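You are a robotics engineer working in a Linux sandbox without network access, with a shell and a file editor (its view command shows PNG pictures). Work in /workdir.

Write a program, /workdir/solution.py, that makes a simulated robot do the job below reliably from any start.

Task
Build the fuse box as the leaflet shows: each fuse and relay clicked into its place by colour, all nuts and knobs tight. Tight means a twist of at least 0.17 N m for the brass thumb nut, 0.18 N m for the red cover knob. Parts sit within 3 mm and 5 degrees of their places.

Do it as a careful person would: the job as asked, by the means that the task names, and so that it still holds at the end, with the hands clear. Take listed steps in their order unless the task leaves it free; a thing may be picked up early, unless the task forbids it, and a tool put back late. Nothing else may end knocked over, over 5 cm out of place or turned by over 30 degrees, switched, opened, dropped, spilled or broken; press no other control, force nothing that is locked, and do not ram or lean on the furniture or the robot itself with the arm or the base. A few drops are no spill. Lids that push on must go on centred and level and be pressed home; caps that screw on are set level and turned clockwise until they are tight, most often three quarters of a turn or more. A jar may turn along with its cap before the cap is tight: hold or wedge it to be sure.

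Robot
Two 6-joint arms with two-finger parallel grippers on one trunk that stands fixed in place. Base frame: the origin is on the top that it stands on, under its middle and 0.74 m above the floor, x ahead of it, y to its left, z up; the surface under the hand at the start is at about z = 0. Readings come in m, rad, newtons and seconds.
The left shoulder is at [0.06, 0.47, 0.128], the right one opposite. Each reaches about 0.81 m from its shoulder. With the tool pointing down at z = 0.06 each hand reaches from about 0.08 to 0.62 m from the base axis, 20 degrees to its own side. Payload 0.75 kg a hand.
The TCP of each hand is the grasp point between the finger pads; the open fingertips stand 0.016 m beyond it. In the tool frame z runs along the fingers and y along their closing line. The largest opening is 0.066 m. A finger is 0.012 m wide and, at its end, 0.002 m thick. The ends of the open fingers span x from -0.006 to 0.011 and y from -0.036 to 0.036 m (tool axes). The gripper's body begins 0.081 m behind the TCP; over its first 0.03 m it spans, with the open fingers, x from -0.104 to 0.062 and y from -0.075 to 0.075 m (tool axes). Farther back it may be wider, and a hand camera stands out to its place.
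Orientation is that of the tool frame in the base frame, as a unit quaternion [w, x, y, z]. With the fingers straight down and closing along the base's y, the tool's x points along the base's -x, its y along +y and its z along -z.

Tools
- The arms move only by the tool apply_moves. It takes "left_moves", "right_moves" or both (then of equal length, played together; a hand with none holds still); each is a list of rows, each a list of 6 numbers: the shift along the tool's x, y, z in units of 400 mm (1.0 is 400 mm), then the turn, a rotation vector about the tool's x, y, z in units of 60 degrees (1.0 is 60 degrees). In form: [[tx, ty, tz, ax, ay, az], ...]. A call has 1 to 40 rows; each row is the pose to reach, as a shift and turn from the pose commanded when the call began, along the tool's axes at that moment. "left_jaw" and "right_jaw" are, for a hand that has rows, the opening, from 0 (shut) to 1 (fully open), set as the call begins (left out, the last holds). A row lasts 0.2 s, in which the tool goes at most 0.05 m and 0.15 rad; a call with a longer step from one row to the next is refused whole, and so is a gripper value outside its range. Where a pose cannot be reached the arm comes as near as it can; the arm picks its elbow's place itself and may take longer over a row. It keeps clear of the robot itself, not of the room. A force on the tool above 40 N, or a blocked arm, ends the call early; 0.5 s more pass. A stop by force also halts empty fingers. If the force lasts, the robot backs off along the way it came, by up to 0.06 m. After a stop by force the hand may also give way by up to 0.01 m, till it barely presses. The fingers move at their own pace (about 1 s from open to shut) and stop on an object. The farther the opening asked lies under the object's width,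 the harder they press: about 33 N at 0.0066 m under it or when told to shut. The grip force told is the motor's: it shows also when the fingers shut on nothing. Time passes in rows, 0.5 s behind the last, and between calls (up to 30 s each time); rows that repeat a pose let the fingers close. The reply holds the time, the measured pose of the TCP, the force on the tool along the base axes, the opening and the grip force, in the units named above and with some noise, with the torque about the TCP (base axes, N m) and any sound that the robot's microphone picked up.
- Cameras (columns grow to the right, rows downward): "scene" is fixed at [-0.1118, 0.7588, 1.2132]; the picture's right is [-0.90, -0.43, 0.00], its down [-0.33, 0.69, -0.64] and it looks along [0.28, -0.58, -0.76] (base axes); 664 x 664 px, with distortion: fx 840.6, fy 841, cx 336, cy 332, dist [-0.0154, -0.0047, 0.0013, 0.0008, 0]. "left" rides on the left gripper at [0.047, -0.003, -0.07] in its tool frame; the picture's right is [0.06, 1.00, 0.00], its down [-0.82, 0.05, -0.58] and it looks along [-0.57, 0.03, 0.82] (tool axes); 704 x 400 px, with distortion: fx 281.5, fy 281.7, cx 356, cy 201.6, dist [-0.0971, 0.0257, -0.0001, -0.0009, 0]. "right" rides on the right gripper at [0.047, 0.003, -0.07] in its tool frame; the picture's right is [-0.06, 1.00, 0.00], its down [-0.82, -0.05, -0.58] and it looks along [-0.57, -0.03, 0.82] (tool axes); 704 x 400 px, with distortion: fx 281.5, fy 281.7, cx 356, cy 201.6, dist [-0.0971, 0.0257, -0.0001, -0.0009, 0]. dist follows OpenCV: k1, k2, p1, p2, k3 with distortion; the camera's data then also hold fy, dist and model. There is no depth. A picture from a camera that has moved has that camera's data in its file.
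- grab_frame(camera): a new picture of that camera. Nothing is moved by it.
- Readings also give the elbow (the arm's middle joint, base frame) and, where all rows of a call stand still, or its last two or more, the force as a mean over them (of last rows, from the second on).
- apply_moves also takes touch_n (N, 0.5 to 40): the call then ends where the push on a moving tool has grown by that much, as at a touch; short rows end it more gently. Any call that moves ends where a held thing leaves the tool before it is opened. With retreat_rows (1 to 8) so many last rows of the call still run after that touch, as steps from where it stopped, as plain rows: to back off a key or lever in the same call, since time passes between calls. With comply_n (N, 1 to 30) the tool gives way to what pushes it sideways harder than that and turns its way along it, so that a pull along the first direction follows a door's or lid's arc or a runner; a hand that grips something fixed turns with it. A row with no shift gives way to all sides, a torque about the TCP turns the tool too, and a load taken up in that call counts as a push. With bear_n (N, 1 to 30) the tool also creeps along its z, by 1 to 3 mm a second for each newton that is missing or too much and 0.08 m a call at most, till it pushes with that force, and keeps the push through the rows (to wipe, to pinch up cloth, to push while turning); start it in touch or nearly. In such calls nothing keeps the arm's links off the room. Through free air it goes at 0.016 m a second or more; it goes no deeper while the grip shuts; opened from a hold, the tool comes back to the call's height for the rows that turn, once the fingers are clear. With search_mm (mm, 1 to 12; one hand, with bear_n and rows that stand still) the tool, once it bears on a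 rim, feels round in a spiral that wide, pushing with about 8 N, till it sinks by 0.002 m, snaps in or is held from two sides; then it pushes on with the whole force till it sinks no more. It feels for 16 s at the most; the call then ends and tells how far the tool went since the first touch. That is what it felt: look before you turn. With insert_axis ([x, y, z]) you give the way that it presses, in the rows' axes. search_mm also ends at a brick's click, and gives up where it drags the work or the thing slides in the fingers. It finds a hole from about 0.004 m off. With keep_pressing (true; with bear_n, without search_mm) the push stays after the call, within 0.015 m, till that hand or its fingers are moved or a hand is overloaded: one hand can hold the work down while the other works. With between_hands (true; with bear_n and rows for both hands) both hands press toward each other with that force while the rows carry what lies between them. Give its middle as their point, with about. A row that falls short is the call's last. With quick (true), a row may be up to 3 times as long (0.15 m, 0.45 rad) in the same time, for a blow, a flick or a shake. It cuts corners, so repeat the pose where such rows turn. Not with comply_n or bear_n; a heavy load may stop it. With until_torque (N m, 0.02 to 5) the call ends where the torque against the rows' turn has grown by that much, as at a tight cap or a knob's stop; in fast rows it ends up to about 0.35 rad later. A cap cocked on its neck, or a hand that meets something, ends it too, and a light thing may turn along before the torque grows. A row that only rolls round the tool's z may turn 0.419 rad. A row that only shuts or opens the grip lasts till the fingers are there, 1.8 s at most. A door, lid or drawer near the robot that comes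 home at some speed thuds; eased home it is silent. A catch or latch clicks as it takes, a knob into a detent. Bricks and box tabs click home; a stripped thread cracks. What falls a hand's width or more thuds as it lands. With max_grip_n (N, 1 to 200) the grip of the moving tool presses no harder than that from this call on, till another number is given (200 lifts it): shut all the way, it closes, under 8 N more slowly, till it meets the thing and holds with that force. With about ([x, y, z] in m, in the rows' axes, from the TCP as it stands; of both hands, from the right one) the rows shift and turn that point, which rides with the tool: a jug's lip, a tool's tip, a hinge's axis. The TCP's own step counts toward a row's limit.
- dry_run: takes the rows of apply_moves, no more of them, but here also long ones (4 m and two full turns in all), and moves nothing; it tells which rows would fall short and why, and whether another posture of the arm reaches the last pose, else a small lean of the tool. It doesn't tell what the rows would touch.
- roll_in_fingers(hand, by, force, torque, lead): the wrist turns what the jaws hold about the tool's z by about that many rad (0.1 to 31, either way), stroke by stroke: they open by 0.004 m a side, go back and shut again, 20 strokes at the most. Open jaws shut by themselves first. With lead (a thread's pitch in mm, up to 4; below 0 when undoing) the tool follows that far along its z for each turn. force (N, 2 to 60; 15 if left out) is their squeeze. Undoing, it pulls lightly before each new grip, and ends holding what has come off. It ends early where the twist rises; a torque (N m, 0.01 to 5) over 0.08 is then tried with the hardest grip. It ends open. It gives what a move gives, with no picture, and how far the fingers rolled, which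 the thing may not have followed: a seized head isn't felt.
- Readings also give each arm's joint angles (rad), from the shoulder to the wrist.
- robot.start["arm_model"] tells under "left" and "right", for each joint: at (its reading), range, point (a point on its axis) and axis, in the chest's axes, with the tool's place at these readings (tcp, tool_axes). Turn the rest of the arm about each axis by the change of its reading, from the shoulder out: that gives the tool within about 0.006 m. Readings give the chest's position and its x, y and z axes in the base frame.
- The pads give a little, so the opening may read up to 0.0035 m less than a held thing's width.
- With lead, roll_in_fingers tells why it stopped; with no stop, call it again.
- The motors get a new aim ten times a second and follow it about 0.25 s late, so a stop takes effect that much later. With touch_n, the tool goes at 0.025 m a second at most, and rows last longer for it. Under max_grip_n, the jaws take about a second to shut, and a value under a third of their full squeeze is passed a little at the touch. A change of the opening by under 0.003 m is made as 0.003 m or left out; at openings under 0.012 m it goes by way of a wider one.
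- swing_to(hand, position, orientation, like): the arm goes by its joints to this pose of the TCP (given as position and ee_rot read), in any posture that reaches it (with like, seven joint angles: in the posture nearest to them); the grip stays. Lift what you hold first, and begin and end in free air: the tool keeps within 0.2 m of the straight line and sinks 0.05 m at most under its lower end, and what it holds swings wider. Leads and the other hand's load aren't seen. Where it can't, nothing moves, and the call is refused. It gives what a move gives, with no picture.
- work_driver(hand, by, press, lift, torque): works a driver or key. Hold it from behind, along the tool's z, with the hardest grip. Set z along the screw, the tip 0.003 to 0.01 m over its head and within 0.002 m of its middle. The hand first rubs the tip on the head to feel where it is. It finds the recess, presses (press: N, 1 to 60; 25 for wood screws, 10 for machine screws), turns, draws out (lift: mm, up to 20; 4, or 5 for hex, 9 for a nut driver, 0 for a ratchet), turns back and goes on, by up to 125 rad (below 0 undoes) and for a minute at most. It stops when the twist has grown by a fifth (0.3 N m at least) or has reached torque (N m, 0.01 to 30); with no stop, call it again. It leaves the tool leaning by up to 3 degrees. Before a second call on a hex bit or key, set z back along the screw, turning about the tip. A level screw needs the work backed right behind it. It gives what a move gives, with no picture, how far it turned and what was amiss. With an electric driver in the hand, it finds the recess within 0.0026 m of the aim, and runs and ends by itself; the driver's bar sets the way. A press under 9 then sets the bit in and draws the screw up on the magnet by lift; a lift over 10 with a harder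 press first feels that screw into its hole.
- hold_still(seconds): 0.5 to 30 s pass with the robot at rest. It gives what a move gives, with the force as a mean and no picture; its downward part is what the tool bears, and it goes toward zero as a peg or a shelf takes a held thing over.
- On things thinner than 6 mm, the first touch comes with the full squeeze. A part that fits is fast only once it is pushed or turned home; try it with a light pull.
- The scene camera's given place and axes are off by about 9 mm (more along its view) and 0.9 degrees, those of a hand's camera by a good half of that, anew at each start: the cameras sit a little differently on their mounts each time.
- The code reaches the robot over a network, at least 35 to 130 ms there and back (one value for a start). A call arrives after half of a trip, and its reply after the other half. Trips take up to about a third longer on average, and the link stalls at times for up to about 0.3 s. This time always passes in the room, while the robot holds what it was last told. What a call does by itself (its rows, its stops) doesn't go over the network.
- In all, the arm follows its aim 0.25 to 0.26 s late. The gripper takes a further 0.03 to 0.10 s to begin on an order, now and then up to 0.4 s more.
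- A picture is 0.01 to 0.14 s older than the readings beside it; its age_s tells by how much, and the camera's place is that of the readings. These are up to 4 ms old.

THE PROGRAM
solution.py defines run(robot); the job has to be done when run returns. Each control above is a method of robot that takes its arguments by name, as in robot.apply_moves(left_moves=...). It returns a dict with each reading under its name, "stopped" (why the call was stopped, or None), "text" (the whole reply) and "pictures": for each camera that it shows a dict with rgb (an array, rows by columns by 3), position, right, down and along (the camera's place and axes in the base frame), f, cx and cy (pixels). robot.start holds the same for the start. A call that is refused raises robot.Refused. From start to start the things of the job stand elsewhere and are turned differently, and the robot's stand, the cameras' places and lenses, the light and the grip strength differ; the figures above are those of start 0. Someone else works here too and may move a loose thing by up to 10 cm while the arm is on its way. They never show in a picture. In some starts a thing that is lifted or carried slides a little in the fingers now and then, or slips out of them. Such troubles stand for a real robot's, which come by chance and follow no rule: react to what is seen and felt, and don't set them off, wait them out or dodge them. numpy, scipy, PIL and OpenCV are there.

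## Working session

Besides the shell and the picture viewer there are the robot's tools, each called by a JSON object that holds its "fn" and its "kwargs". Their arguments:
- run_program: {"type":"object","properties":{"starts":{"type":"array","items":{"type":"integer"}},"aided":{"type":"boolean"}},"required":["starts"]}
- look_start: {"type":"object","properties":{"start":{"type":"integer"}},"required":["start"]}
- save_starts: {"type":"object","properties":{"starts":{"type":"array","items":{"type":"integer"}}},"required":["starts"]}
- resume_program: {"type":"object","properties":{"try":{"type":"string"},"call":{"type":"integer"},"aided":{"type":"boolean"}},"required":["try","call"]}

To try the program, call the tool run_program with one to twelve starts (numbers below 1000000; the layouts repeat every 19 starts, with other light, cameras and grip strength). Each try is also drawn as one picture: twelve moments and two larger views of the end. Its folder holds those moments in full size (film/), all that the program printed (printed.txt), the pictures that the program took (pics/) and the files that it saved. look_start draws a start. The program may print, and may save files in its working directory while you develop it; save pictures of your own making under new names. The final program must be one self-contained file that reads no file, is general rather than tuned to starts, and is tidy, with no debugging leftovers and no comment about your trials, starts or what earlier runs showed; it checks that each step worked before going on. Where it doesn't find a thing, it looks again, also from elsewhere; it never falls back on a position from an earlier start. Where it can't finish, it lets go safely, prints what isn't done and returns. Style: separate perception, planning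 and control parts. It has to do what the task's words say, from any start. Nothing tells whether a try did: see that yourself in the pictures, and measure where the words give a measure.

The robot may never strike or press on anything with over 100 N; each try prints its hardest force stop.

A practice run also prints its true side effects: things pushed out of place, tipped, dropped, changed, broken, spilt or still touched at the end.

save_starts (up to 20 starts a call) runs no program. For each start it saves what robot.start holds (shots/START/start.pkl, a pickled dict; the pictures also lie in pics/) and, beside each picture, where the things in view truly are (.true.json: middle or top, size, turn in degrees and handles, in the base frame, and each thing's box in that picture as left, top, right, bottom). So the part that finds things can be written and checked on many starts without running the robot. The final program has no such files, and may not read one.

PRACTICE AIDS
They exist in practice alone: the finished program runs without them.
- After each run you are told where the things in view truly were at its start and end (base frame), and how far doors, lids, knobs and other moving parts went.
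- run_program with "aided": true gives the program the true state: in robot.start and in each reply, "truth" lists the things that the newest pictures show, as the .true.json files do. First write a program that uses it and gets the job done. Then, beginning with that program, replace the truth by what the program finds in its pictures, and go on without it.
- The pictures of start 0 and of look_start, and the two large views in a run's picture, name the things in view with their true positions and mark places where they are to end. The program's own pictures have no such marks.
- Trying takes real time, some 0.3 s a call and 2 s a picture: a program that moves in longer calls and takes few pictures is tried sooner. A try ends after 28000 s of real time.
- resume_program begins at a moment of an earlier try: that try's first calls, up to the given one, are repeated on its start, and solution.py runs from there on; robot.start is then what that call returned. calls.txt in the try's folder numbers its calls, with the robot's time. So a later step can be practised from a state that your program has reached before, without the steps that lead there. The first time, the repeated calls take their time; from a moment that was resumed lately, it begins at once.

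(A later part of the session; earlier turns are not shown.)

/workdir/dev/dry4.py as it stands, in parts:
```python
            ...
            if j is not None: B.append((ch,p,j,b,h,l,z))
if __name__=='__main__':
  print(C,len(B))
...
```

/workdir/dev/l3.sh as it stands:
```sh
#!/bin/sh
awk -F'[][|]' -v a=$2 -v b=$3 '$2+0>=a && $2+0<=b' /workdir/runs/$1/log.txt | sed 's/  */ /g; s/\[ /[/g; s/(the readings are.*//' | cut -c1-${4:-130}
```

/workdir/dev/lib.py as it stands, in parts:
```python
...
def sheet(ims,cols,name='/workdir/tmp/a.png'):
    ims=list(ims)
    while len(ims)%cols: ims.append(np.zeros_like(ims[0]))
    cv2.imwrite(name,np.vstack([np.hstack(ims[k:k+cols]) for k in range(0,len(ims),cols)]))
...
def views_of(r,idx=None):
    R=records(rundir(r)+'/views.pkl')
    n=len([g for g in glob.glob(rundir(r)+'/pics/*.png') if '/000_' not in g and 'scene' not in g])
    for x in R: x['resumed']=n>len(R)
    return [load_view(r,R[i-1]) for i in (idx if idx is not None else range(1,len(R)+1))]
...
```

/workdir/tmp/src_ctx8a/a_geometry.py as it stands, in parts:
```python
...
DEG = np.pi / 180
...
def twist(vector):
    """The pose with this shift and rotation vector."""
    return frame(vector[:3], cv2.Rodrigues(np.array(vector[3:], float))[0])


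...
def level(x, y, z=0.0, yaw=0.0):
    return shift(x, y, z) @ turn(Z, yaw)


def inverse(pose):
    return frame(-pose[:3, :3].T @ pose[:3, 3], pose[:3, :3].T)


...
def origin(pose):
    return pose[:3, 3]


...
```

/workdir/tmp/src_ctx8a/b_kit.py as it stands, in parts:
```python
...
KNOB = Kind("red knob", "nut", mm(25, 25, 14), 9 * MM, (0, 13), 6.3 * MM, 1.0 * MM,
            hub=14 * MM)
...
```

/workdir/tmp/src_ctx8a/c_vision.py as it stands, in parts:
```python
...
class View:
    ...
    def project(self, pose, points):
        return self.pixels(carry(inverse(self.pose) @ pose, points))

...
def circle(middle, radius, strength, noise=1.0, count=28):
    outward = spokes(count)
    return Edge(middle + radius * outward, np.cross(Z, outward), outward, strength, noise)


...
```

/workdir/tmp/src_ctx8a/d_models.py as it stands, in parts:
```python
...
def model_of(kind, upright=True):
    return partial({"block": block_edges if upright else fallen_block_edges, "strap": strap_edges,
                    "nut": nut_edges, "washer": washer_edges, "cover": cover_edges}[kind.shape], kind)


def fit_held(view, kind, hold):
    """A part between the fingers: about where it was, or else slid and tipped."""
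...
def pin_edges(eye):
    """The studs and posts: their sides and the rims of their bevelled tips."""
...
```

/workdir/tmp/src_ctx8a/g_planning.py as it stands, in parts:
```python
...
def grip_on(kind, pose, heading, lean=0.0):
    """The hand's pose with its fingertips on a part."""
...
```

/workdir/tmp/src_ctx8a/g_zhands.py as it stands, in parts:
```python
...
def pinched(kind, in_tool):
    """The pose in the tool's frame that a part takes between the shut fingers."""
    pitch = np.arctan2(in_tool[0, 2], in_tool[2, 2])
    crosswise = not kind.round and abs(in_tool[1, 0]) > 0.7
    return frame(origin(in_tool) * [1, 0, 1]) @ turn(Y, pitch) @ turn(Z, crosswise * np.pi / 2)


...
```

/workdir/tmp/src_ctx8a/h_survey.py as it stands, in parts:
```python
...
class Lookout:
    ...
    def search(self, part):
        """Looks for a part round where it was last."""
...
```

View /workdir/tmp/a.png

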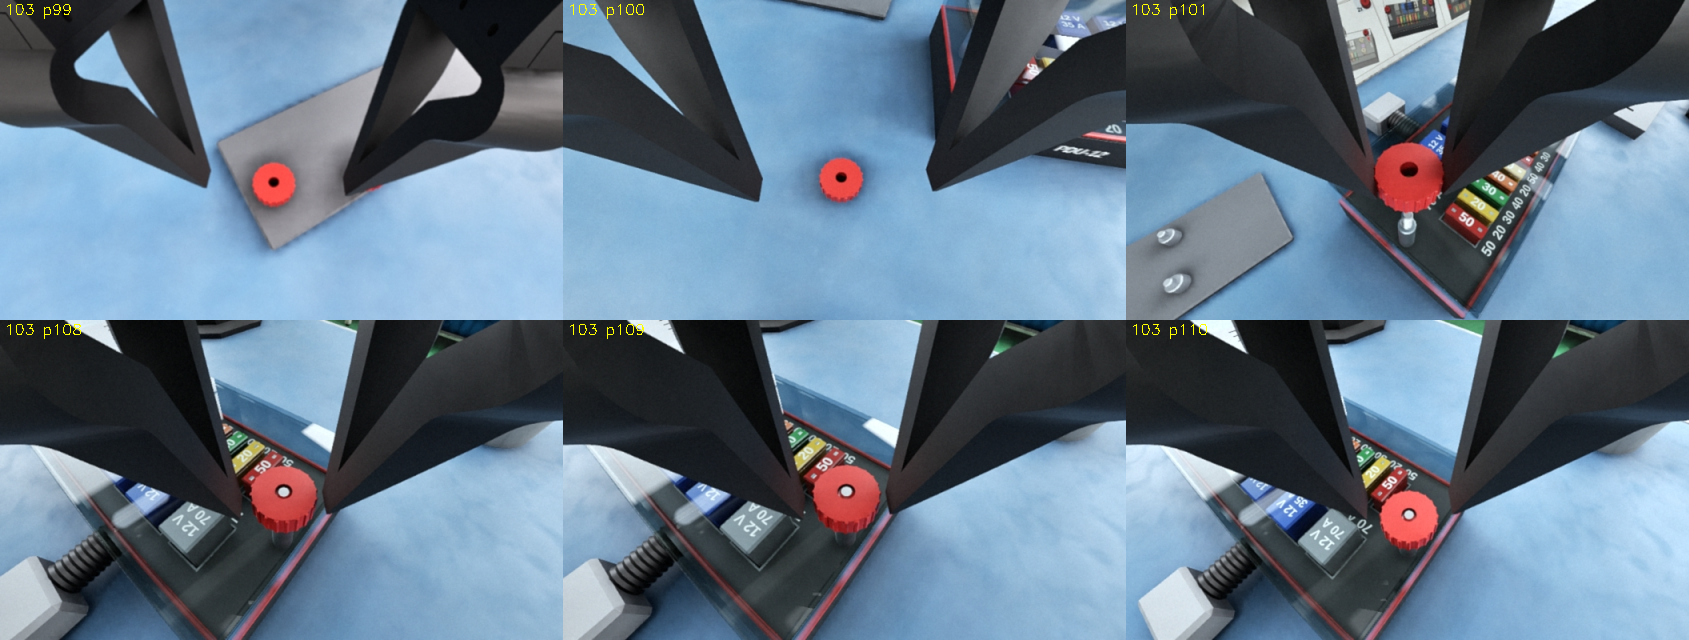

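```bash
cd /workdir; dev/l3.sh 022_start99 858 1102 120 | grep -av "settled\|\] box\|< apply" | head -70
```

```text
[858|p111|1600s] CHECKPOINT 858 part 20 (red knob)
[860|p112|1606s] locate red knob [400.1 310.3 7.5 0. 0. -67.4] [1.05 -0.97 0.5 ] 50 1.0
[860|p112|1606s] room 8.5
[866|p112|1616s] grasp red knob tips [0.46 -0.35 -0.6 ] w 0.0248 33.0
[869|p112|1624s] laid red knob [271.7 30.1 0.9 0. -0. 0.2] lean 1 [1.6, -1.9, -0.9]
[872|p112|1629s] STEP part 20 (red knob) right 0.0 180.0
[875|p113|1639s] locate red knob [274.7 32.9 1.8 -0. 0. 0.2] [2.99 2.81 1.77] 46 0.9
[875|p113|1639s] room 29.6
[882|p113|1650s] grasp red knob tips [0.72 -0.77 -0.99] w 0.0242 32.6
[885|p114|1656s] hold [-0.8 -0. 0.8 -0. -0.2 0. ] 49 0.95
[889|p114|1662s] dipped [-0.4 0.1 13.3 0.4 0.7 -0.1] [-1.7, -2.8, 2.4]
[890|p114|1664s] sunk False [-0.2 -0.1 13.4 0.5 0.8 -0.1]
[892|p114|1668s] miss [1.7 1.3 13. -0.3 -0.2 -57.1] [0.8, 2.9, 4.7]
[895|p114|1674s] dipped [-0.4 -0.2 13.3 0.5 0.7 -0.2] [-3.3, -4.0, 3.3]
[896|p114|1675s] sunk False [-0.1 -0.3 13.4 0.7 0.9 -0.2]
[898|p114|1680s] miss [1.5 1.6 13. -0.5 -0.3 -57.5] [1.4, 3.2, 7.7]
[902|p114|1686s] dipped [0.3 -0.1 13.4 0.5 0.5 0.2] [-0.8, -3.6, 2.4]
[903|p114|1688s] sunk False [0.4 -0.2 13.5 0.6 0.6 0.2]
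[905|p114|1693s] miss [1. 1.5 13.2 -0.4 -0.1 -56.7] [0.1, 0.5, 7.8]
[912|p114|1704s] dipped [-0.2 0.4 13.3 0.7 0.7 -0.1] [-1.8, -3.3, -0.2]
[913|p114|1705s] sunk False [-0.3 0.5 13.4 0.8 0.8 -0.1]
[915|p114|1709s] miss [2.5 2. 12.9 -0.2 -0.3 -56.9] [0.2, 1.6, 4.6]
[918|p114|1715s] dipped [-0.1 -0. 13.1 0.6 0.7 0.2] [-2.1, -2.8, 2.4]
[919|p114|1716s] sunk False [-0. -0.1 13.2 0.6 0.7 0.2]
[921|p114|1720s] miss [2.4 1.5 12.8 -0.1 -0.4 -56.8] [1.3, 4.0, 4.9]
[929|p114|1732s] dipped [-0.1 -0.3 13.2 0.5 0.6 -0.2] [-3.0, -5.4, 2.0]
[930|p114|1734s] sunk False [0. -0.3 13.3 0.7 0.8 -0.2]
[932|p114|1738s] miss [2.4 1.4 12.6 -0.1 -0.3 -56.8] [0.9, 5.8, 5.5]
[937|p114|1746s] dipped [0.1 0.5 13.2 0.9 0.6 0.1] [-1.0, -1.1, 0.2]
[938|p114|1747s] sunk False [0.3 0.3 13.2 1. 0.7 0.1]
[940|p114|1752s] miss [-0. 0.5 13.2 -0.5 -0.1 -56.9] [0.3, -1.0, 6.6]
[942|p114|1758s] laid red knob [269.5 29.5 2.4 -0. 0. -0.1] lean 1 [-3.3, -7.5, -1.2]
[945|p114|1762s] SETBACK part 20 (red knob) it does not go in
[945|p114|1762s] CHECKPOINT 945 setback
[949|p115|1769s] find box [173.3 -111.9 -0.8 0.1 -0. -76.1] 664 0.81
[949|p115|1769s] STEP part 20 (red knob) right 0.0 180.0
[951|p116|1776s] locate red knob [270. 30.6 1.1 0. 0. -0.1] [0.56 1.11 1.12] 47 0.92
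[951|p116|1776s] room 24.9
[956|p116|1783s] grasp red knob tips [-0.27 0.99 2.35] w 0.0248 33.0
[959|p117|1790s] hold [-0.6 -0. 1.6 -0. -0.2 0. ] 49 0.95
[967|p117|1801s] dipped [-0.4 0.3 13.3 0.5 0.8 -0.1] [-1.3, -1.4, 0.8]
[968|p117|1803s] sunk False [-0.5 0.4 13.2 0.6 1. -0.1]
[970|p117|1808s] miss [1.1 2.5 13.2 -0.2 0.1 -56.9] [-1.2, -2.7, 5.3]
[974|p117|1814s] dipped [-0.5 0.2 13.2 0.6 0.7 0.2] [-2.0, -4.8, 4.2]
[975|p117|1816s] sunk False [-0.3 0.1 13.3 0.7 0.9 0.2]
[977|p117|1820s] miss [1.3 1.5 11.9 -0.3 0. -57.2] [2.1, 1.8, 1.9]
[981|p117|1826s] dipped [0.2 -0.1 13.1 0.3 0.8 0.1] [-0.7, -3.8, 2.8]
[982|p117|1828s] sunk False [0.3 -0.1 13.3 0.3 0.9 0.1]
[984|p117|1832s] miss [1.4 2. 12.7 -0.1 -0.2 -56.9] [1.5, 0.5, 3.6]
[988|p117|1839s] dipped [-0.5 0.3 13.2 0.8 0.6 0. ] [-0.7, 0.0, 3.7]
[989|p117|1840s] sunk False [-0.3 0.3 13.2 0.9 0.7 0. ]
[991|p117|1844s] miss [1.4 1.7 11.8 -0.3 -0.1 -56.7] [1.9, 2.2, 2.3]
[994|p117|1850s] dipped [-0.4 0.2 13.1 0.6 0.9 0.2] [-1.8, -4.5, 1.4]
[995|p117|1851s] sunk False [-0.3 0.1 13.2 0.8 1.2 0.2]
[997|p117|1855s] miss [1.1 1.6 12. -0.3 -0. -56.8] [2.6, 4.0, 1.0]
[1000|p117|1860s] dipped [-0.2 0.3 13.3 0.5 0.5 -0. ] [-2.0, -3.0, 0.7]
[1001|p117|1862s] sunk False [-0.1 0.3 13.2 0.6 0.6 -0.1]
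[1003|p117|1866s] miss [1.1 1.5 11.6 -0.2 -0. -57.1] [1.7, 3.5, 1.6]
[1010|p117|1877s] dipped [-0. -0.3 13. 0.4 0.7 0.1] [-2.1, -4.1, 0.7]
[1011|p117|1878s] sunk False [0. -0.4 13. 0.5 0.8 0.1]
[1013|p117|1882s] in [1. 1.8 10.7 -0.3 -0. -56.8] [0.5, 0.5, 1.1]
[1017|p118|1887s] nut [2. -1.4 -0.2 0. 0. -0. ] 0.39
[1020|p119|1890s] seated? red knob [0.5 0.1 -4.4 -0.1 0.3 -0. ] 48 [0.79, 0.06, 0.93]
[1025|p119|1905s] stroke 5.79 z 74.8 tips [0.59 1.07 6.16] [-0.12, -0.02, 0.0] 0.0246
[1028|p120|1909s] nut [1.6 -1.7 -0.2 0. 0. -0. ] 0.37
[1031|p121|1913s] seated? red knob [0.9 -0.7 -2.4 0.4 0.6 -0. ] 46 [0.88, 0.13, 0.98]
[1038|p121|1929s] stroke 5.79 z 73.9 tips [-0. 0.67 4.71] [0.1, -0.18, 0.06] 0.0248
[1041|p122|1934s] nut [1.8 -1.2 -0.2 0. 0. -0. ] 0.42
[1045|p122|1945s] stroke 5.79 z 72.9 tips [0.88 1.67 5.81] [-0.14, -0.08, 0.06] 0.0246
[1048|p123|1950s] nut [1.8 -1.3 -0.2 0. 0. -0. ] 0.34
```

```bash
cd /workdir; cat > dev/k1.py <<'E'
import re,glob,sys
import numpy as np
def vec(s): return np.array([float(x) for x in re.search(r'\[([^\]]*)\]',s).group(1).replace(',',' ').split()])
for f in sorted(sum([glob.glob(f'/workdir/runs/{p}_*/log.txt') for p in sys.argv[1:]],[])):
    cur=None; out=[]
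    for l in open(f,errors='ignore'):
        b=l.split('] ',1)[-1].strip()
        m=re.match(r'STEP part (\d+) \((.*?)\) (\w+) \S+ (\S+)',b)
        if m:
            cur=dict(n=int(m.group(1)),arm=m.group(3)[0],miss=0,turn=0,h=None,face=m.group(4)) if m.group(2) in('brass nut','red knob') else None
            if cur: out.append(cur)
        elif cur:
            if b.startswith('miss'): cur['miss']+=1
            if b.startswith('in '): cur['h']=vec(b)[:3]
            if b.startswith('stroke'): cur['turn']+=float(b.split()[1])
    print(f.split('/')[-2][4:].ljust(9),' | '.join(f"{c['n']}{c['arm']} m{c['miss']} "+(f"{c['h'][0]:.1f},{c['h'][1]:.1f},{c['h'][2]:.1f} t{c['turn']/6.283*(1.25 if c['n']<6 else 1):.1f}" if c['h'] is not None else '-') for c in out))
E
python3 dev/k1.py 016 022; dev/l3.sh 022_start116 833 950 120 | grep -av "settled\|< apply\|sunk False" | head -40; sed -n 1,60p dev/lib.py
```

```text
start57   4r m0 0.2,0.0,7.5 t7.3 | 5r m0 0.2,0.1,6.9 t7.6 | 19r m0 0.1,-0.1,5.8 t5.8 | 20r m0 -0.0,0.6,6.0 t5.9
start59   4r m0 -0.3,0.4,7.3 t7.4 | 5r m0 -0.2,-0.0,7.4 t7.4
start60   4r m0 -0.0,0.5,7.4 t7.4 | 5r m0 -
start61   4r m0 -0.2,0.1,7.1 t7.4 | 5r m0 -0.3,0.7,7.5 t7.3
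start62   4r m0 -0.2,0.9,8.2 t7.3 | 5r m0 -0.0,0.4,7.9 t7.3 | 19l m0 0.3,0.0,7.8 t6.1 | 20r m2 -0.3,0.7,5.5 t5.9
start63   4r m0 -0.8,0.8,8.2 t7.3 | 5r m0 -0.1,1.1,7.6 t7.4 | 19r m0 -0.1,0.0,5.5 t5.9 | 20r m0 -0.0,0.8,6.7 t5.9
start64   4r m0 -0.1,0.6,7.8 t7.4 | 5r m0 -0.1,0.2,7.3 t7.3
start66   4r m0 0.1,0.8,7.7 t7.3 | 5r m0 -0.2,1.0,6.0 t7.4
start70   4r m0 -0.4,0.9,8.2 t7.4 | 5r m0 -0.3,1.0,6.1 t7.5 | 19l m0 -0.3,0.2,6.0 t5.9 | 20r m0 -0.4,0.3,6.2 t5.9
start72   4r m0 -0.1,0.5,7.6 t7.4 | 5r m0 0.2,0.3,6.8 t7.4
start74   4r m0 -0.4,0.8,7.9 t7.3 | 5r m0 -0.4,0.6,7.0 t7.4
start75   4r m0 0.4,0.5,7.9 t7.4 | 5r m0 0.2,0.1,7.1 t7.4 | 19r m0 -0.4,-0.1,5.6 t5.9 | 20r m0 -0.3,0.8,6.1 t5.9
start100  4r m0 -0.1,0.7,7.9 t7.3 | 5r m0 -0.4,0.6,7.5 t7.3 | 19l m0 - | 19l m0 -0.3,-0.7,6.0 t5.9 | 20r m0 -0.3,0.8,6.5 t5.9
start102  4r m0 -0.1,0.8,7.8 t7.3 | 5r m0 0.0,0.6,7.5 t7.3 | 19l m0 -0.2,-0.4,6.6 t5.9 | 20r m0 -0.9,1.7,6.8 t5.9
start103  4r m0 0.1,0.1,7.5 t7.3 | 5r m0 0.1,0.8,7.2 t7.4 | 19r m0 0.4,0.3,9.6 t6.0
start104  4r m0 -0.2,0.5,8.2 t7.3 | 5r m0 -0.4,0.8,8.1 t7.4 | 19l m0 -0.0,-0.7,6.1 t5.9 | 20r m0 -0.3,1.9,6.4 t5.9
start105  4r m0 0.2,0.6,8.2 t7.4 | 5r m0 0.2,0.4,7.8 t7.4 | 19l m0 0.1,0.2,6.3 t5.9 | 20r m0 0.3,0.3,6.3 t5.9
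start107  4r m0 0.1,0.2,7.4 t7.4 | 5r m0 0.2,-0.1,6.8 t7.3 | 19l m0 -0.5,-0.4,6.8 t5.9 | 20r m0 0.5,1.1,4.9 t5.9
start115  4r m0 -0.4,0.7,7.9 t7.4 | 5r m0 -0.4,0.9,8.1 t7.3 | 19l m0 0.2,-0.4,6.0 t5.8 | 20r m0 -0.6,0.9,6.4 t5.9
start116  4r m0 0.1,0.0,7.0 t7.3 | 5r m0 0.2,0.2,7.0 t7.4 | 19l m0 0.3,-0.3,5.9 t5.9 | 20r m7 - | 20r m7 - | 20r m7 - | 20r m7 -
start120  4r m0 -0.6,0.7,7.8 t7.4 | 5r m0 0.0,0.7,7.3 t7.3 | 19r m0 -0.6,-0.7,5.2 t5.9 | 20r m0 0.2,0.5,5.8 t5.9
start125  4r m0 -0.2,1.3,8.4 t7.3 | 5r m0 -0.6,1.1,8.3 t7.3 | 19l m0 -0.3,-0.4,6.2 t5.9 | 20r m0 -1.1,1.3,7.1 t5.8
start98   4r m0 -0.6,0.9,7.9 t7.3 | 5r m0 -0.2,0.8,7.5 t7.3 | 19r m0 0.0,-0.8,5.4 t6.0 | 20r m0 -0.4,0.8,6.2 t5.8
start99   4r m0 -0.7,0.7,7.8 t7.4 | 5r m0 -0.2,0.6,6.8 t7.3 | 19l m0 -0.1,-0.8,6.2 t5.9 | 20r m7 - | 20r m6 1.0,1.8,10.7 t6.0
[833|p117|1615s] CHECKPOINT 833 part 20 (red knob)
[835|p118|1621s] locate red knob [356.3 286.4 4.9 -0. 0. -0. ] [0.67 0.29 0.16] 51 0.98
[835|p118|1621s] room 5.9
[841|p118|1630s] grasp red knob tips [0.15 -0.5 0.34] w 0.0244 33.4
[844|p118|1640s] laid red knob [250.1 -0.1 2.7 -0. -0. 0. ] lean 1 [-2.4, 3.8, 0.0]
[847|p118|1644s] STEP part 20 (red knob) right 0.0 180.0
[850|p119|1654s] locate red knob [248.8 -0.3 0.8 -0. 0. 0. ] [-1.38 -0.19 0.79] 44 0.9
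[850|p119|1654s] room 21.5
[855|p119|1662s] runaway [0.01 0.26 -7.21 -0.21 -1.99 0.02]
[859|p119|1667s] grasp red knob tips [0.02 0.03 -0.07] w 0.0244 32.7
[862|p120|1673s] hold [0.3 0. 2.1 0. -0.4 0. ] 47 0.9
[862|p120|1673s] box [141.3 -132.5 -0.2 0. -0.1 -82.2] [1.9 -0.5 -0.2] 367 0.8
[870|p120|1685s] dipped [-0.1 0.4 12.8 0.5 0.8 -0.1] [0.0, -2.0, 2.5]
[873|p120|1691s] miss [0.6 2.3 12.7 -0.8 -0.3 -56.9] [-1.1, -0.4, 9.1]
[876|p120|1696s] dipped [-0.1 0.4 12.8 0.7 1.2 0.1] [-1.4, -2.4, 2.8]
[879|p120|1702s] miss [0.5 2.2 12.6 -0.7 -0.2 -56.8] [-1.4, -2.6, 8.9]
[883|p120|1708s] dipped [-0.4 0.4 12.6 0.7 1. 0.1] [-0.5, -0.8, 1.6]
[886|p120|1714s] miss [-0.1 2.7 12.5 -0.7 -0.2 -57.1] [-1.2, -0.9, 11.0]
[892|p120|1724s] dipped [0.2 0.4 12.3 0.9 0.8 0.2] [-1.8, -3.4, 2.5]
[895|p120|1729s] miss [0.5 2.1 12.5 -0.8 -0.2 -56.9] [-1.9, -2.1, 9.6]
[898|p120|1735s] dipped [-0.5 0.2 12.6 0.6 1. 0.1] [0.9, 0.7, 0.8]
[901|p120|1740s] miss [0. 2.2 12.5 -0.8 -0.2 -56.7] [-0.9, -1.1, 13.3]
[904|p120|1746s] dipped [-0.6 -0.1 12.5 0.4 0.8 -0. ] [-0.7, -1.2, 3.9]
[907|p120|1751s] miss [0.4 1.9 12.5 -0.9 -0.3 -56.8] [-1.5, -1.5, 9.5]
[912|p120|1759s] dipped [-1. 0.1 12.5 1. 1. 0.5] [-1.4, -2.4, 0.3]
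[915|p120|1765s] miss [-0. 2.5 12.4 -0.7 -0.2 -56.8] [-2.4, -1.8, 10.5]
[917|p120|1771s] laid red knob [260.6 1.5 2.9 0.3 -0.1 -0.1] lean 1 [0.4, 3.3, 0.4]
[920|p120|1776s] SETBACK part 20 (red knob) it does not go in
[920|p120|1776s] CHECKPOINT 920 setback
[924|p121|1782s] find box [140.7 -130.7 -1.1 0.1 -0. -82.4] 643 0.77
[924|p121|1782s] STEP part 20 (red knob) right 0.0 180.0
[926|p122|1789s] locate red knob [260. 2.1 0.7 -0. -0. -0.1] [-0.61 0.56 0.68] 43 0.86
[926|p122|1789s] room 31.4
[932|p122|1799s] grasp red knob tips [0.29 -0.17 -0.31] w 0.0248 33.4
[935|p123|1805s] hold [-0.2 -0. 2.4 -0. -0.4 0. ] 49 0.95
[935|p123|1805s] box [141.6 -132.7 -0.3 0. -0.1 -82.4] [2.1 0.7 0. ] 388 0.81
[944|p123|1818s] dipped [-0.4 0.4 13. 0.9 1.2 0. ] [-0.6, -1.6, 1.2]
[947|p123|1824s] miss [0.8 2.3 12.7 -0.7 -0.2 -56.6] [-2.6, -1.5, 9.5]
import glob,pickle,json,sys,time
for _f in sorted(glob.glob('/workdir/src/*.py')): exec(compile(open(_f).read(),_f,'exec'))
np.set_printoptions(precision=2,suppress=True,linewidth=170)
def qpose(l,h):
    q=l[h+'_ee_rot']; return frame(l[h+'_position'],Rotation.from_quat([q[1],q[2],q[3],q[0]]).as_matrix())
def start_of(s): return pickle.load(open(f'/workdir/shots/{s}/start.pkl','rb'))
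def truth(s): return json.load(open(f'/workdir/shots/{s%19}/pics/000_scene.true.json'))['things']
def P6(p): return np.r_[origin(p)*1000,np.degrees(untwist(inverse(levelled(p))@p)[3:5]),np.degrees(yaw_of(p))]
def draw(view,items,scale=2,crop=None):
    im=(255*(view.rgb[:,:,::-1]/255)**0.7*(0.6+0.4*view.clear[...,None])).astype(np.uint8)
    im=cv2.resize(im,None,fx=scale,fy=scale,interpolation=cv2.INTER_CUBIC); allp=[]
    for k,(model,pose) in enumerate(items):
        for e in model(origin(inverse(pose)@view.pose)):
            for p in view.project(pose,e.points):
                p=(p+0.5)*scale-0.5; allp.append(p); cv2.circle(im,(int(p[0]*4),int(p[1]*4)),4,[(0,255,0),(255,0,255),(0,255,255)][k%3],-1,cv2.LINE_AA,2)
    if crop:
        c=np.mean(allp,0); im=cv2.getRectSubPix(im,crop,(float(np.clip(c[0],0,im.shape[1])),float(np.clip(c[1],0,im.shape[0]))))
    return im[::-1,::-1].copy()
def sheet(ims,cols,name='/workdir/tmp/a.png'):
    ims=list(ims)
    while len(ims)%cols: ims.append(np.zeros_like(ims[0]))
    cv2.imwrite(name,np.vstack([np.hstack(ims[k:k+cols]) for k in range(0,len(ims),cols)]))
def records(f):
    out=[]
    with open(f,'rb') as h:
        while True:
            try: out.append(pickle.load(h))
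            except EOFError: return out
def rundir(r):
    return r if '/' in r else sorted(glob.glob(f'/workdir/runs/*{r}'))[-1]
def load_view(r,rec):
    f=sorted(g for g in glob.glob(rundir(r)+'/pics/*.png') if '/000_' not in g and 'scene' not in g)
    f=sorted(f,key=lambda g:int(g.split('/')[-1].split('_')[0]))[rec['index']-1+(1 if rec.get('resumed') else 0)]
    p=json.load(open(f[:-4]+'.json')); p['rgb']=cv2.imread(f)[:,:,::-1]
    v=View(p); v.raw=p['rgb']; v.__dict__.update(rec); hide_fingers(v); return v
def views_of(r,idx=None):
    R=records(rundir(r)+'/views.pkl')
    n=len([g for g in glob.glob(rundir(r)+'/pics/*.png') if '/000_' not in g and 'scene' not in g])
    for x in R: x['resumed']=n>len(R)
    return [load_view(r,R[i-1]) for i in (idx if idx is not None else range(1,len(R)+1))]
def cal_views(r,idx):
    Ld,Rd,Lm,Rm,B=pickle.load(open(rundir(r)+'/cal.pkl','rb')); vs=views_of(r,idx)
    for v in vs:
        ch=Chain.__new__(Chain); ch.__dict__=Ld if v.side=='left' else Rd
        v.hand=ch.truly(v.joints)[0]; v.pose=v.hand@(Lm if v.side=='left' else Rm); hide_fingers(v)
    return vs,B
def ortho(v,pose,w,h,cell,grid=0.01):
    xs=np.arange(-w/2,w/2,cell); ys=np.arange(h/2,-h/2,-cell)
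    P=np.stack(np.meshgrid(xs,ys,[0.]),-1)[:,:,0]
    im=cv2.remap(np.ascontiguousarray(v.raw[:,:,::-1]),v.project(pose,P).astype(np.float32),None,cv2.INTER_CUBIC)
    im=(255*(im/255.)**0.75).astype(np.uint8)
    for gx in np.arange(-50,50)*grid:
        for gy in np.arange(-50,50)*grid:
            cv2.circle(im,(int(round((gx+w/2)/cell)),int(round((h/2-gy)/cell))),3 if abs(gx)+abs(gy)<1e-9 else 1,(0,255,0),-1)
    return im
def scatter(sets,title='',size=(340,280),lim=None):
    im=np.full((size[1],size[0],3),255,np.uint8); A=np.vstack([np.c_[x,y] for x,y in sets]); lo,hi=(A.min(0),A.max(0)) if lim is None else map(np.array,lim)
    f=lambda x,y:(int(15+(x-lo[0])/(hi[0]-lo[0]+1e-9)*(size[0]-30)),int(size[1]-15-(y-lo[1])/(hi[1]-lo[1]+1e-9)*(size[1]-45)))
    cv2.line(im,f(lo[0],0),f(hi[0],0),(180,)*3); cv2.line(im,f(0,lo[1]),f(0,hi[1]),(180,)*3); cv2.rectangle(im,f(*lo),f(*hi),(0,0,0))
    for k,(x,y) in enumerate(sets):
```

```bash
cd /workdir; sed -n 60,120p dev/lib.py; cat dev/hooks.py | head -80; cat src/d_models.py | sed -n 1,215p
```

```text
    for k,(x,y) in enumerate(sets):
        for a,b in zip(x,y): cv2.circle(im,f(a,b),2,[(255,0,0),(0,0,255),(0,160,0),(0,0,0)][k%4],-1)
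    cv2.putText(im,f'{title} x{lo[0]:.1f}..{hi[0]:.1f} y{lo[1]:.1f}..{hi[1]:.1f}',(3,15),0,.42,(0,0,0)); return im

def drawfit(v,m,pose,scale=3,crop=(340,280),label=''):
    P=Profiles([v],m,pose,2); o,s=P.peaks(); px=np.vstack([v.project(pose,e.points) for e in m(origin(inverse(pose)@v.pose)) if len(e.points)])[P.shown]
    im=cv2.resize(np.ascontiguousarray(v.raw[:,:,::-1]),None,fx=scale,fy=scale,interpolation=cv2.INTER_CUBIC); px=(px+.5)*scale-.5
    for p,a,b,n in zip(px,o,s,P.noises): cv2.circle(im,(int(p[0]*4),int(p[1]*4)),6,(255,0,255) if b<.5 else (0,255,0) if abs(a)<.5+.6*n else (255,255,0),-1,cv2.LINE_AA,2)
    c=(px.min(0)+px.max(0))/2; im=cv2.getRectSubPix(im,crop,(float(c[0]),float(c[1])))[::-1,::-1].copy(); cv2.putText(im,label,(3,14),0,.5,(0,255,255)); return im
import sys, pickle, time, os, traceback
np.set_printoptions(precision=2, suppress=True, linewidth=200)
DEV = dict(log=None, calls=0, pics=0, views=[], moves=[], time=0)
def P6(p): return np.r_[origin(p)*1000, np.degrees(untwist(inverse(levelled(p))@p)[3:5]), np.degrees(yaw_of(p))].round(1)
def note(*a):
    if DEV['log'] is None: DEV['log'] = open('log.txt', 'w', buffering=1)
    print(f"[{DEV['calls']}|p{DEV['pics']}|{DEV['time']:.0f}s]", *a, file=DEV['log'])
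def keep(arm, view):
    view.index = DEV['pics']
    with open('views.pkl', 'ab') as f: pickle.dump(dict(index=DEV['pics'], side=arm.side, joints=view.joints, opening=view.opening, hand=view.hand, pose=view.pose, mount=arm.mount, call=DEV['calls']), f)
def moved(arm, path, sense, goal, push):
    with open('moves.pkl', 'ab') as f: pickle.dump(dict(side=arm.side, start=path[0], goal=path[-1], sense=sense, got=arm.joints, miss=gap(goal, arm.pose), push=push, call=DEV['calls'], J=arm.chain.forward(path[-1])[1], n=len(path)), f)
def nudged(arm, before, change):
    with open('nudges.pkl', 'ab') as f: pickle.dump(dict(side=arm.side, before=before, change=change, got=arm.joints, call=DEV['calls'], lag=arm.chain.lag(before), off=False, opening=arm.opening, J=arm.slopes(FINGERTIP)), f)
KNOWN = ('left', 'right', 'taken', 'chest', 'text', 'time', 'stopped', 'truth', 'pictures', 'stops so far', 'arm_model')
class Spy:
    def __init__(s, robot): s._r = robot; s.start = robot.start; s.Refused = robot.Refused; s.truth = robot.start.get('truth')
    def __getattr__(s, name):
        def call(**kw):
            try: r = getattr(s._r, name)(**kw)
            except s.Refused as e: note('REFUSED', name, e); raise
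            DEV['calls'] += 1; DEV['time'] = r.get('time', DEV['time'])
            if r.get('pictures'): DEV['pics'] += 1
            if r.get('truth') and r.get('pictures'):
                s.truth = r['truth']
                with open('truth.pkl', 'ab') as f: pickle.dump((DEV['calls'], DEV['pics'], s.truth), f)
            extra = {k: v for k, v in r.items() if not k.startswith(KNOWN)}
            if extra or r.get('stopped'): note('   <', name, r.get('stopped'), extra)
            return r
        return call
def _register():
    import types
    m = types.ModuleType(Bench.__module__); m.__dict__.update(globals()); sys.modules[Bench.__module__] = m
    return {k.name: k for k in [*FUSES.values(), *RELAYS.values(), MAIN_FUSE, WASHER, NUT, KNOB, COVER]}
def checkpoint(job, name):
    _register()
    class P(pickle.Pickler):
        def persistent_id(s, o): return o.name if isinstance(o, Kind) else 'robot' if isinstance(o, Spy) else 'Refused' if o is getattr(job, 'troubles', (0, 0))[1] and o != 0 else None
    with open(f"cp_{DEV['calls']}.pkl", 'wb') as f: P(f).dump(job)
    note('CHECKPOINT', DEV['calls'], name)
def restore(robot, data, call):
    import io, base64
    kinds = _register(); DEV['calls'] = call
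    class U(pickle.Unpickler):
        def persistent_load(s, i): return robot.Refused if i == 'Refused' else kinds.get(i, robot)
    return U(io.BytesIO(base64.b64decode(data))).load()
# ======================================================================================
# Perception: the things of the job
# ======================================================================================

WHITE_LINE = line_of(brightness, 2.5, 12)
RED_LINE = line_of(redness, 4, 10)


def finger_edges(opening):
    edges = []
    for side, (ends, shares, outward) in product((-1, 1), (
            (FINGER_BACK, np.linspace(0.3, 0.95, 14), X),
            (FINGER_END, np.linspace(0.25, 0.75, 5), -Y),
            (FINGER_FRONT, np.linspace(0.05, 0.9, 20), -Y))):
        start, end = (ends + Y * opening / 2) * [1, side, 1]
        rows = np.ones((len(shares), 1))
        edges.append(Edge(start + shares[:, None] * (end - start), rows * unit(end - start),
                          rows * outward * [1, side, 1], dark_inside, 0.4))
    return [joined(edges)]


def hide_fingers(view):
    knuckle = 0.75 * FINGER_BACK[0] + 0.25 * FINGER_BACK[1]
    outline = np.array([knuckle, FINGER_BACK[1], *FINGER_END, FINGER_FRONT[1],
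                        FINGER_FRONT[1] + [-0.01, 0, -0.025], FINGER_FRONT[1] + [0, 0.1, -0.025],
                        knuckle + 0.08 * Y])
    view.clear[:] = 1
    for side in (-1, 1):
        view.hide(view.hand, (outline + Y * view.opening / 2) * [1, side, 1])


def find_mount(views, told):
    """The camera's pose on the tool, from where the fingers show; None if they do not."""
    spread = spread_of(5, 5, 0.3, 0.3)

    def fits_from(mount):
        fits = []
        for view in views:
            view.pose, view.clear[:] = np.eye(4), 1
            edges = [edge.moved(inverse(mount)) for edge in finger_edges(view.opening)]
            fits.append(fit_model([view], lambda eye: edges, np.eye(4), spread))
        return [fit for fit in fits if abs(untwist(fit.pose)[3:]).max() < 1.3 * DEG]

    best = max(fits_from(told), key=lambda fit: fit.matched, default=Fit(np.eye(4)))
    rough = told @ frame(-origin(best.pose))
    spread[:3] = 1.2 * MM
    good = [fit for fit in fits_from(rough) if fit.share > 0.75]
    if len(good) < 3:
        return None
    prior = np.diag(spread ** -2)
    weights = [np.linalg.inv(fit.covariance) for fit in good]
    change = np.linalg.solve(sum(weights) - (len(good) - 1) * prior,
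                             sum(w @ untwist(fit.pose) for w, fit in zip(weights, good)))
    return rough @ inverse(twist(change))


def slab_edges(size, eye, spacing, noise):
    """The rim of a slab's top, and the foot of each wall that faces the eye."""
    rim = polygon(rectangle(0, 0, size[2], *size[:2]), spacing, any_step, noise)
    facing = ((eye - rim.points) * np.cross(rim.along, Z)).sum(1) > 0
    walls = joined([rim.only(facing), rim.only(facing).moved(shift(z=-size[2]))])
    walls.noise = 1.7 * noise
    return [rim.only(~facing), walls]


def socket_marks(grown=0.0):
    return [rectangle(*place, BOX_TOP, *(size + grown))
            for places, size in ((FUSE_SOCKETS, FUSE_MARK), (RELAY_SOCKETS, RELAY_MARK))
            for place in places]


BOX_MARKS = joined([polygon(mark, 5 * MM, WHITE_LINE, 0.5) for mark in socket_marks()])
BOX_RIM = polygon(rectangle(0, 0, BOX_TOP, *BOX_SIZE[:2]), 10 * MM, any_step, 1.5)


def box_model(eye):
    return [BOX_MARKS, BOX_RIM]


def propose_box(view, middle, span, yaws, scales):
    lines = cv2.morphologyEx(brightness(view.rgb), cv2.MORPH_TOPHAT, np.ones((7, 7)))
    patches = [(mark, weight) for weight in (1, -1) for mark in socket_marks(weight * 1.5 * MM)]
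    poses = propose(view, np.minimum(lines, 60), patches, np.r_[middle[:2], BOX_TOP], span, yaws, scales)
    return [pose @ shift(z=-BOX_TOP) for pose in poses]


def outline_strength(kind):
    if kind.hue is None or kind is RELAYS["blue"]:
        return any_step
    return colour_inside(tinted(*kind.hue))


def block_edges(kind, eye):
    body = bevelled_box(kind.size - kind.base * Z, kind.base, kind.bevel)
    outline = polygon(hull_from(eye, body), 2.2 * MM, outline_strength(kind))
    top = rectangle(0, 0, kind.height, *(kind.size[:2] - 2 * kind.bevel))
    return [outline.only(outline.points[:, 2] < kind.height - 2.2 * MM), polygon(top, 2.5 * MM, any_step, 1.3)]


def fallen_block_edges(kind, eye):
    outline = polygon(hull_from(eye, bevelled_box(kind.size, 0, kind.bevel)), 2.2 * MM, outline_strength(kind))
    corners = [(0, -0.5, 0), (0, -0.5, -1), (0, 0.5, -1), (0, 0.5, 0)]
    blades = joined([polygon(np.multiply(corners, (0, width, BLADES)) + (x, y, 0), 2.5 * MM, any_step)
                     for x, y, width in kind.blades if np.sign(x) * unit(eye)[0] > -0.75])
    blades = blades.only(blades.points[:, 2] < 0).unhidden([Solid(shift(), kind.size)], eye)
    seam = polygon(rectangle(0, 0, kind.base, *kind.size[:2]), 2.2 * MM, any_step)
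    seam = seam.only(np.cross(seam.along, Z) @ unit(eye) * bool(kind.base) > 0.2)
    return [edge.only(abs(edge.along @ unit(eye)) < 0.96) for edge in (outline, blades, seam)]


def strap_edges(kind, eye):
    body, strap = solids_of(kind, shift())
    outline = polygon(hull_from(eye, bevelled_box(kind.size, 0, kind.bevel)), 2.5 * MM, outline_strength(kind), 1.5)
    rim = polygon(hull_from(eye, bevelled_box(STRAP_SIZE, STRAP_FOOT, 0)), 1.5 * MM, any_step, 1.3)
    thinned = (abs(rim.along[:, 1]) > 0.5) | (np.arange(len(rim.points)) % 3 == 0)
    holes = [circle(np.r_[y, 0, STRAP_FOOT + 1.3 * MM], kind.bore / 2, any_step, count=10) for _, y in STUDS]
    metal = joined([rim.only(thinned), *holes])
    return [outline.unhidden([strap], eye), metal.only(abs(metal.points[:, 0]) > 16 * MM).unhidden([body], eye)]


def nut_edges(kind, eye):
    radius, strength = kind.size[0] / 2 - 0.15 * MM, outline_strength(kind)
    face, back, mouth = (kind.height, HUB, kind.height) if eye[2] > HUB else (HUB, kind.height, 0)
    near = spokes(28) @ eye > radius
    edges = [circle(face * Z, radius, strength).only(~near),
             circle(back * Z, radius, strength, 1.5).only(near),
             circle(face * Z, radius, any_step, 1.5).only(spokes(28) @ eye > 2.5 * radius)]
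    if abs(unit(eye)[2]) > 0.3:
        edges.append(circle(mouth * Z, kind.bore / 2, any_step, 0.7, 16))
    if unit(eye)[2] < 0.6:
        hub = joined([flanks(eye, (0, 0), kind.hub / 2, 0, HUB, any_step, 1),
                      circle(0 * Z, kind.hub / 2, any_step, count=20)])
        edges += [flanks(eye, (0, 0), radius, HUB, kind.height, strength, 1.5),
                  hub.unhidden([Solid(shift(z=HUB), kind.size - HUB * Z)], eye)]
    return edges


def washer_edges(kind, eye):
    radius, face = kind.size[0] / 2, kind.height * Z * (eye[2] > 0)
    bore = circle(face, kind.bore / 2, any_step, count=16)
    if abs(unit(eye)[2]) > 0.55:
        return [circle(face, radius, any_step, count=32), bore]
    rims = joined([circle(z * Z, radius, any_step, count=32) for z in (0, kind.height)])
    return [rims.only(rims.outward @ eye > 0), bore.only(bore.outward @ eye < 0)]


def cover_edges(kind, eye):
    gasket = rectangle(0, 0, GASKET_SIZE[2], *GASKET_SIZE[:2])
    handle = hull_from(eye, bevelled_box(HANDLE_SIZE, LID_SIZE[2]))
    return [polygon(gasket, 6 * MM, RED_LINE), polygon(handle, 3 * MM, any_step)]


def model_of(kind, upright=True):
    return partial({"block": block_edges if upright else fallen_block_edges, "strap": strap_edges,
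                    "nut": nut_edges, "washer": washer_edges, "cover": cover_edges}[kind.shape], kind)


def fit_held(view, kind, hold):
    """A part between the fingers: about where it was, or else slid and tipped."""
    spread = np.r_[mm(0.8, 0.4, 0.8), np.array([0.5, 1.5, 0.5]) * DEG]
    if not kind.span:
        view = copy(view)
        view.clear = np.ones_like(view.clear)

    def best_of(*ranges):
        guesses = [view.hand @ frame(FINGERTIP + mm(x, 0, -rise)) @ turn(Y, tip * DEG)
                   @ frame(-FINGERTIP) @ hold for x, rise, tip in product(*ranges)]
        return best_fit([view], model_of(kind), guesses, spread)

    flat = kind is WASHER
    near = best_of((0, -2, 2), [0] if flat else (-1.3, 1.3), [0])
    near = refine([view], model_of(kind), near.pose, view.hand @ hold, spread * [2.5, 1, 0.5 if flat else 2, 1, 1, 1])
    if near.share > 0.68:
        return near
    slid = best_of(range(-6, 7, 3), range(-6, 13, 3), range(-18, 19, 6))
    note('   slid?', P6(inverse(view.hand @ hold) @ slid.pose), round(slid.matched), round(slid.share, 2), round(near.share, 2))  #DEV
    return slid if slid.share > near.share + 0.17 else near


def pin_edges(eye):
    """The studs and posts: their sides and the rims of their bevelled tips."""
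    edges = [flanks(eye, post, PILLAR_SIZE[0] / 2, 40 * MM, PILLAR_SIZE[2], any_step, 0.7) for post in POSTS]
    for places, size in ((STUDS, STUD_SIZE), (POSTS, POST_SIZE)):
        for place in places:
            edges += [flanks(eye, place, size[0] / 2, size[2] - 13 * MM, size[2], any_step, 0.7),
                      circle(np.r_[place, size[2]], size[0] / 2 - 0.75 * MM, any_step, count=10)]
    return joined(edges)


def assembly_model(mounted, held):
    """The box with the parts on it, less what they and a held one hide; all as (kind, pose)."""
    screens = [solids_of(kind, pose)[kind is COVER:] for kind, pose in mounted + held]
    is_open = all(kind is not COVER for kind, _ in mounted)

    def model(eye):
        own = [BOX_MARKS, pin_edges(eye), BOX_RIM][:2 + is_open]
        edges = [edge.unhidden(sum(screens, []), eye) for edge in own]
        for index, (kind, pose) in enumerate(mounted):
            if not kind.round:
                others = sum(screens[:index] + screens[index + 1:], [Solid(shift(), BOX_SIZE)])
                edges += [replace(edge, noise=2.5).moved(pose).unhidden(others, eye)
                          for edge in model_of(kind)(carry(inverse(pose), eye))[:1 if kind.span else 2]]
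        return edges
    return model


def rack_model(eye):
    slots = [(slot, FUSES["red"]) for slot in FUSE_SLOTS] + [(slot, RELAYS["blue"]) for slot in RELAY_SLOTS]
    blocks = [polygon(hull_from(eye, slot + bevelled_box(kind.size)), 6 * MM, any_step)
              for slot, kind in slots]
    return [*slab_edges(RACK_SIZE, eye, 5 * MM, 1), joined(blocks)]


def tray_model(eye):
    pins = [circle(np.r_[peg[:2], PEG_SIZE[2]], 2.4 * MM, any_step, 2, 12) for peg in PEGS]
```

```bash
cd /workdir/dev; cat d1.py | head -20; cat > k2.py <<'E'
from lib import *
import re
def vecs(s): return [np.array([float(x) for x in g.replace(',',' ').split()]) for g in re.findall(r'\[([-\d\. e,]*)\]',s)]
def cases(pref,parts):
  for f in sorted(glob.glob(f'/workdir/runs/{pref}*/log.txt')):
    n=None; last=None
    for l in open(f,errors='ignore'):
        m=re.match(r'\[(\d+)\|p(\d+)\|\d+s\]\s*(.*)',l)
        if not m: continue
        p,b=int(m.group(2)),m.group(3)
        m=re.match(r'STEP part (\d+) \((.*?)\) (\w+) \S+ (\S+)',b)
        if m: n=int(m.group(1)); face=float(m.group(4)); last=None
        if n in parts and b.startswith('box '): last=(p,vecs(b)[0])
        if n in parts and b.startswith('dipped') and last:
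            yield f[:-8],n,face,last[0],last[1],vecs(b)[0]; n=None
def pose6(v): return level(*(v[:3]/1000),v[5]*DEG)@twist(np.r_[0,0,0,v[3:5]*DEG,0])
if __name__=='__main__':
  ims=[]
  for r,n,face,p,b,dip in cases('022',(20,)):
    v=views_of(r,[p])[0]; box=pose6(b)
    hold=pinched(KNOB,inverse(grip_on(KNOB,np.eye(4),0)))
    f=fit_held(v,KNOB,hold); hold=inverse(v.hand)@f.pose
    sc=5; im=cv2.resize(np.ascontiguousarray(v.raw[:,:,::-1]),None,fx=sc,fy=sc,interpolation=cv2.INTER_CUBIC)
    for m,ps,c in ((model_of(KNOB),f.pose,(0,255,0)),(lambda e:[pin_edges(e)],box,(255,0,255))):
        for e in m(origin(inverse(ps)@v.pose)):
            if len(e.points):
              for q in (v.project(ps,e.points)+.5)*sc-.5: cv2.circle(im,(int(q[0]*4),int(q[1]*4)),5,c,-1,cv2.LINE_AA,2)
    c=(v.project(f.pose,np.array([[0,0,0.004]]))[0]+.5)*sc
    im=cv2.getRectSubPix(im,(480,660),(float(c[0]),float(c[1])))[::-1,::-1].copy(); cv2.putText(im,r[-3:],(3,14),0,.5,(0,255,255)); ims.append(im)
    print(r[-3:],p,origin(hold)*1000,dip[:3],origin(v.mount)*1000)
  sheet([ims[i] for i in (0,1,6,10)],4)
E
python3 k2.py
```

```text
exec(open('/workdir/dev/lib.py').read())
import io,re,types,os
note=lambda *a:None
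KINDS={k.name:k for k in [*FUSES.values(), *RELAYS.values(), MAIN_FUSE, WASHER, NUT, KNOB, COVER]}
def cp(r,call):
    class U(pickle.Unpickler):
        def persistent_load(s,i): return KINDS.get(i)
        def find_class(s,m,n): return globals()[n] if m=='<run_path>' else super().find_class(m,n)
    return U(open(f'{rundir(r)}/cp_{call}.pkl','rb')).load()
def cps(r,name=''): return [(int(re.match(r'\[(\d+)\|p(\d+)',l).group(1)),int(re.match(r'\[(\d+)\|p(\d+)',l).group(2))) for l in open(rundir(r)+'/log.txt') if 'CHECKPOINT' in l and name in l]
100 129 [-0.27 -0.04 18.67] [ 0.5  0.1 11.9] [ 47.55   4.92 -74.7 ]
102 112 [ 0.24  0.01 21.09] [ 0.   0.1 10.7] [ 39.92  -2.35 -58.99]
104 112 [ 1.45  0.09 22.1 ] [-0.4  0.5 12.6] [ 43.65   7.62 -74.65]
105 112 [ 2.43  0.04 22.32] [-0.3 -0.2 11.5] [ 45.     5.5  -76.01]
107 112 [ 2.29 -0.01 20.75] [ 0.4  0.2 11.4] [ 45.58  -0.12 -76.21]
115 123 [ 0.46 -0.03 18.96] [-0.6  0.1 11.9] [ 45.21   1.9  -67.67]
116 120 [ 0.47  0.02 18.76] [-0.1  0.4 12.8] [ 49.01   5.46 -76.2 ]
116 123 [ 0.75 -0.03 18.24] [-0.4  0.4 13. ] [ 49.01   5.46 -76.2 ]
116 126 [ 1.14  0.   19.47] [-0.6 -0.1 12.8] [ 49.01   5.46 -76.2 ]
116 129 [ 0.68 -0.04 19.06] [-0.4  0.3 12.9] [ 49.01   5.46 -76.2 ]
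120 114 [ 1.01  0.05 21.88] [ 0.1  0.6 11. ] [ 45.32  10.55 -73.77]
125 113 [ 1.4   0.04 21.74] [-0.4  0.1 12.1] [ 40.72   7.61 -63.76]
t98 120 [ 0.52  0.01 20.54] [ 0.3  0.3 11.5] [ 45.87   1.94 -73.15]
t99 114 [ 0.58 -0.02 19.25] [-0.4  0.1 13.3] [ 51.24   5.26 -73.81]
t99 117 [ 2.59  0.04 21.32] [-0.4  0.3 13.3] [ 51.24   5.26 -73.81]
```

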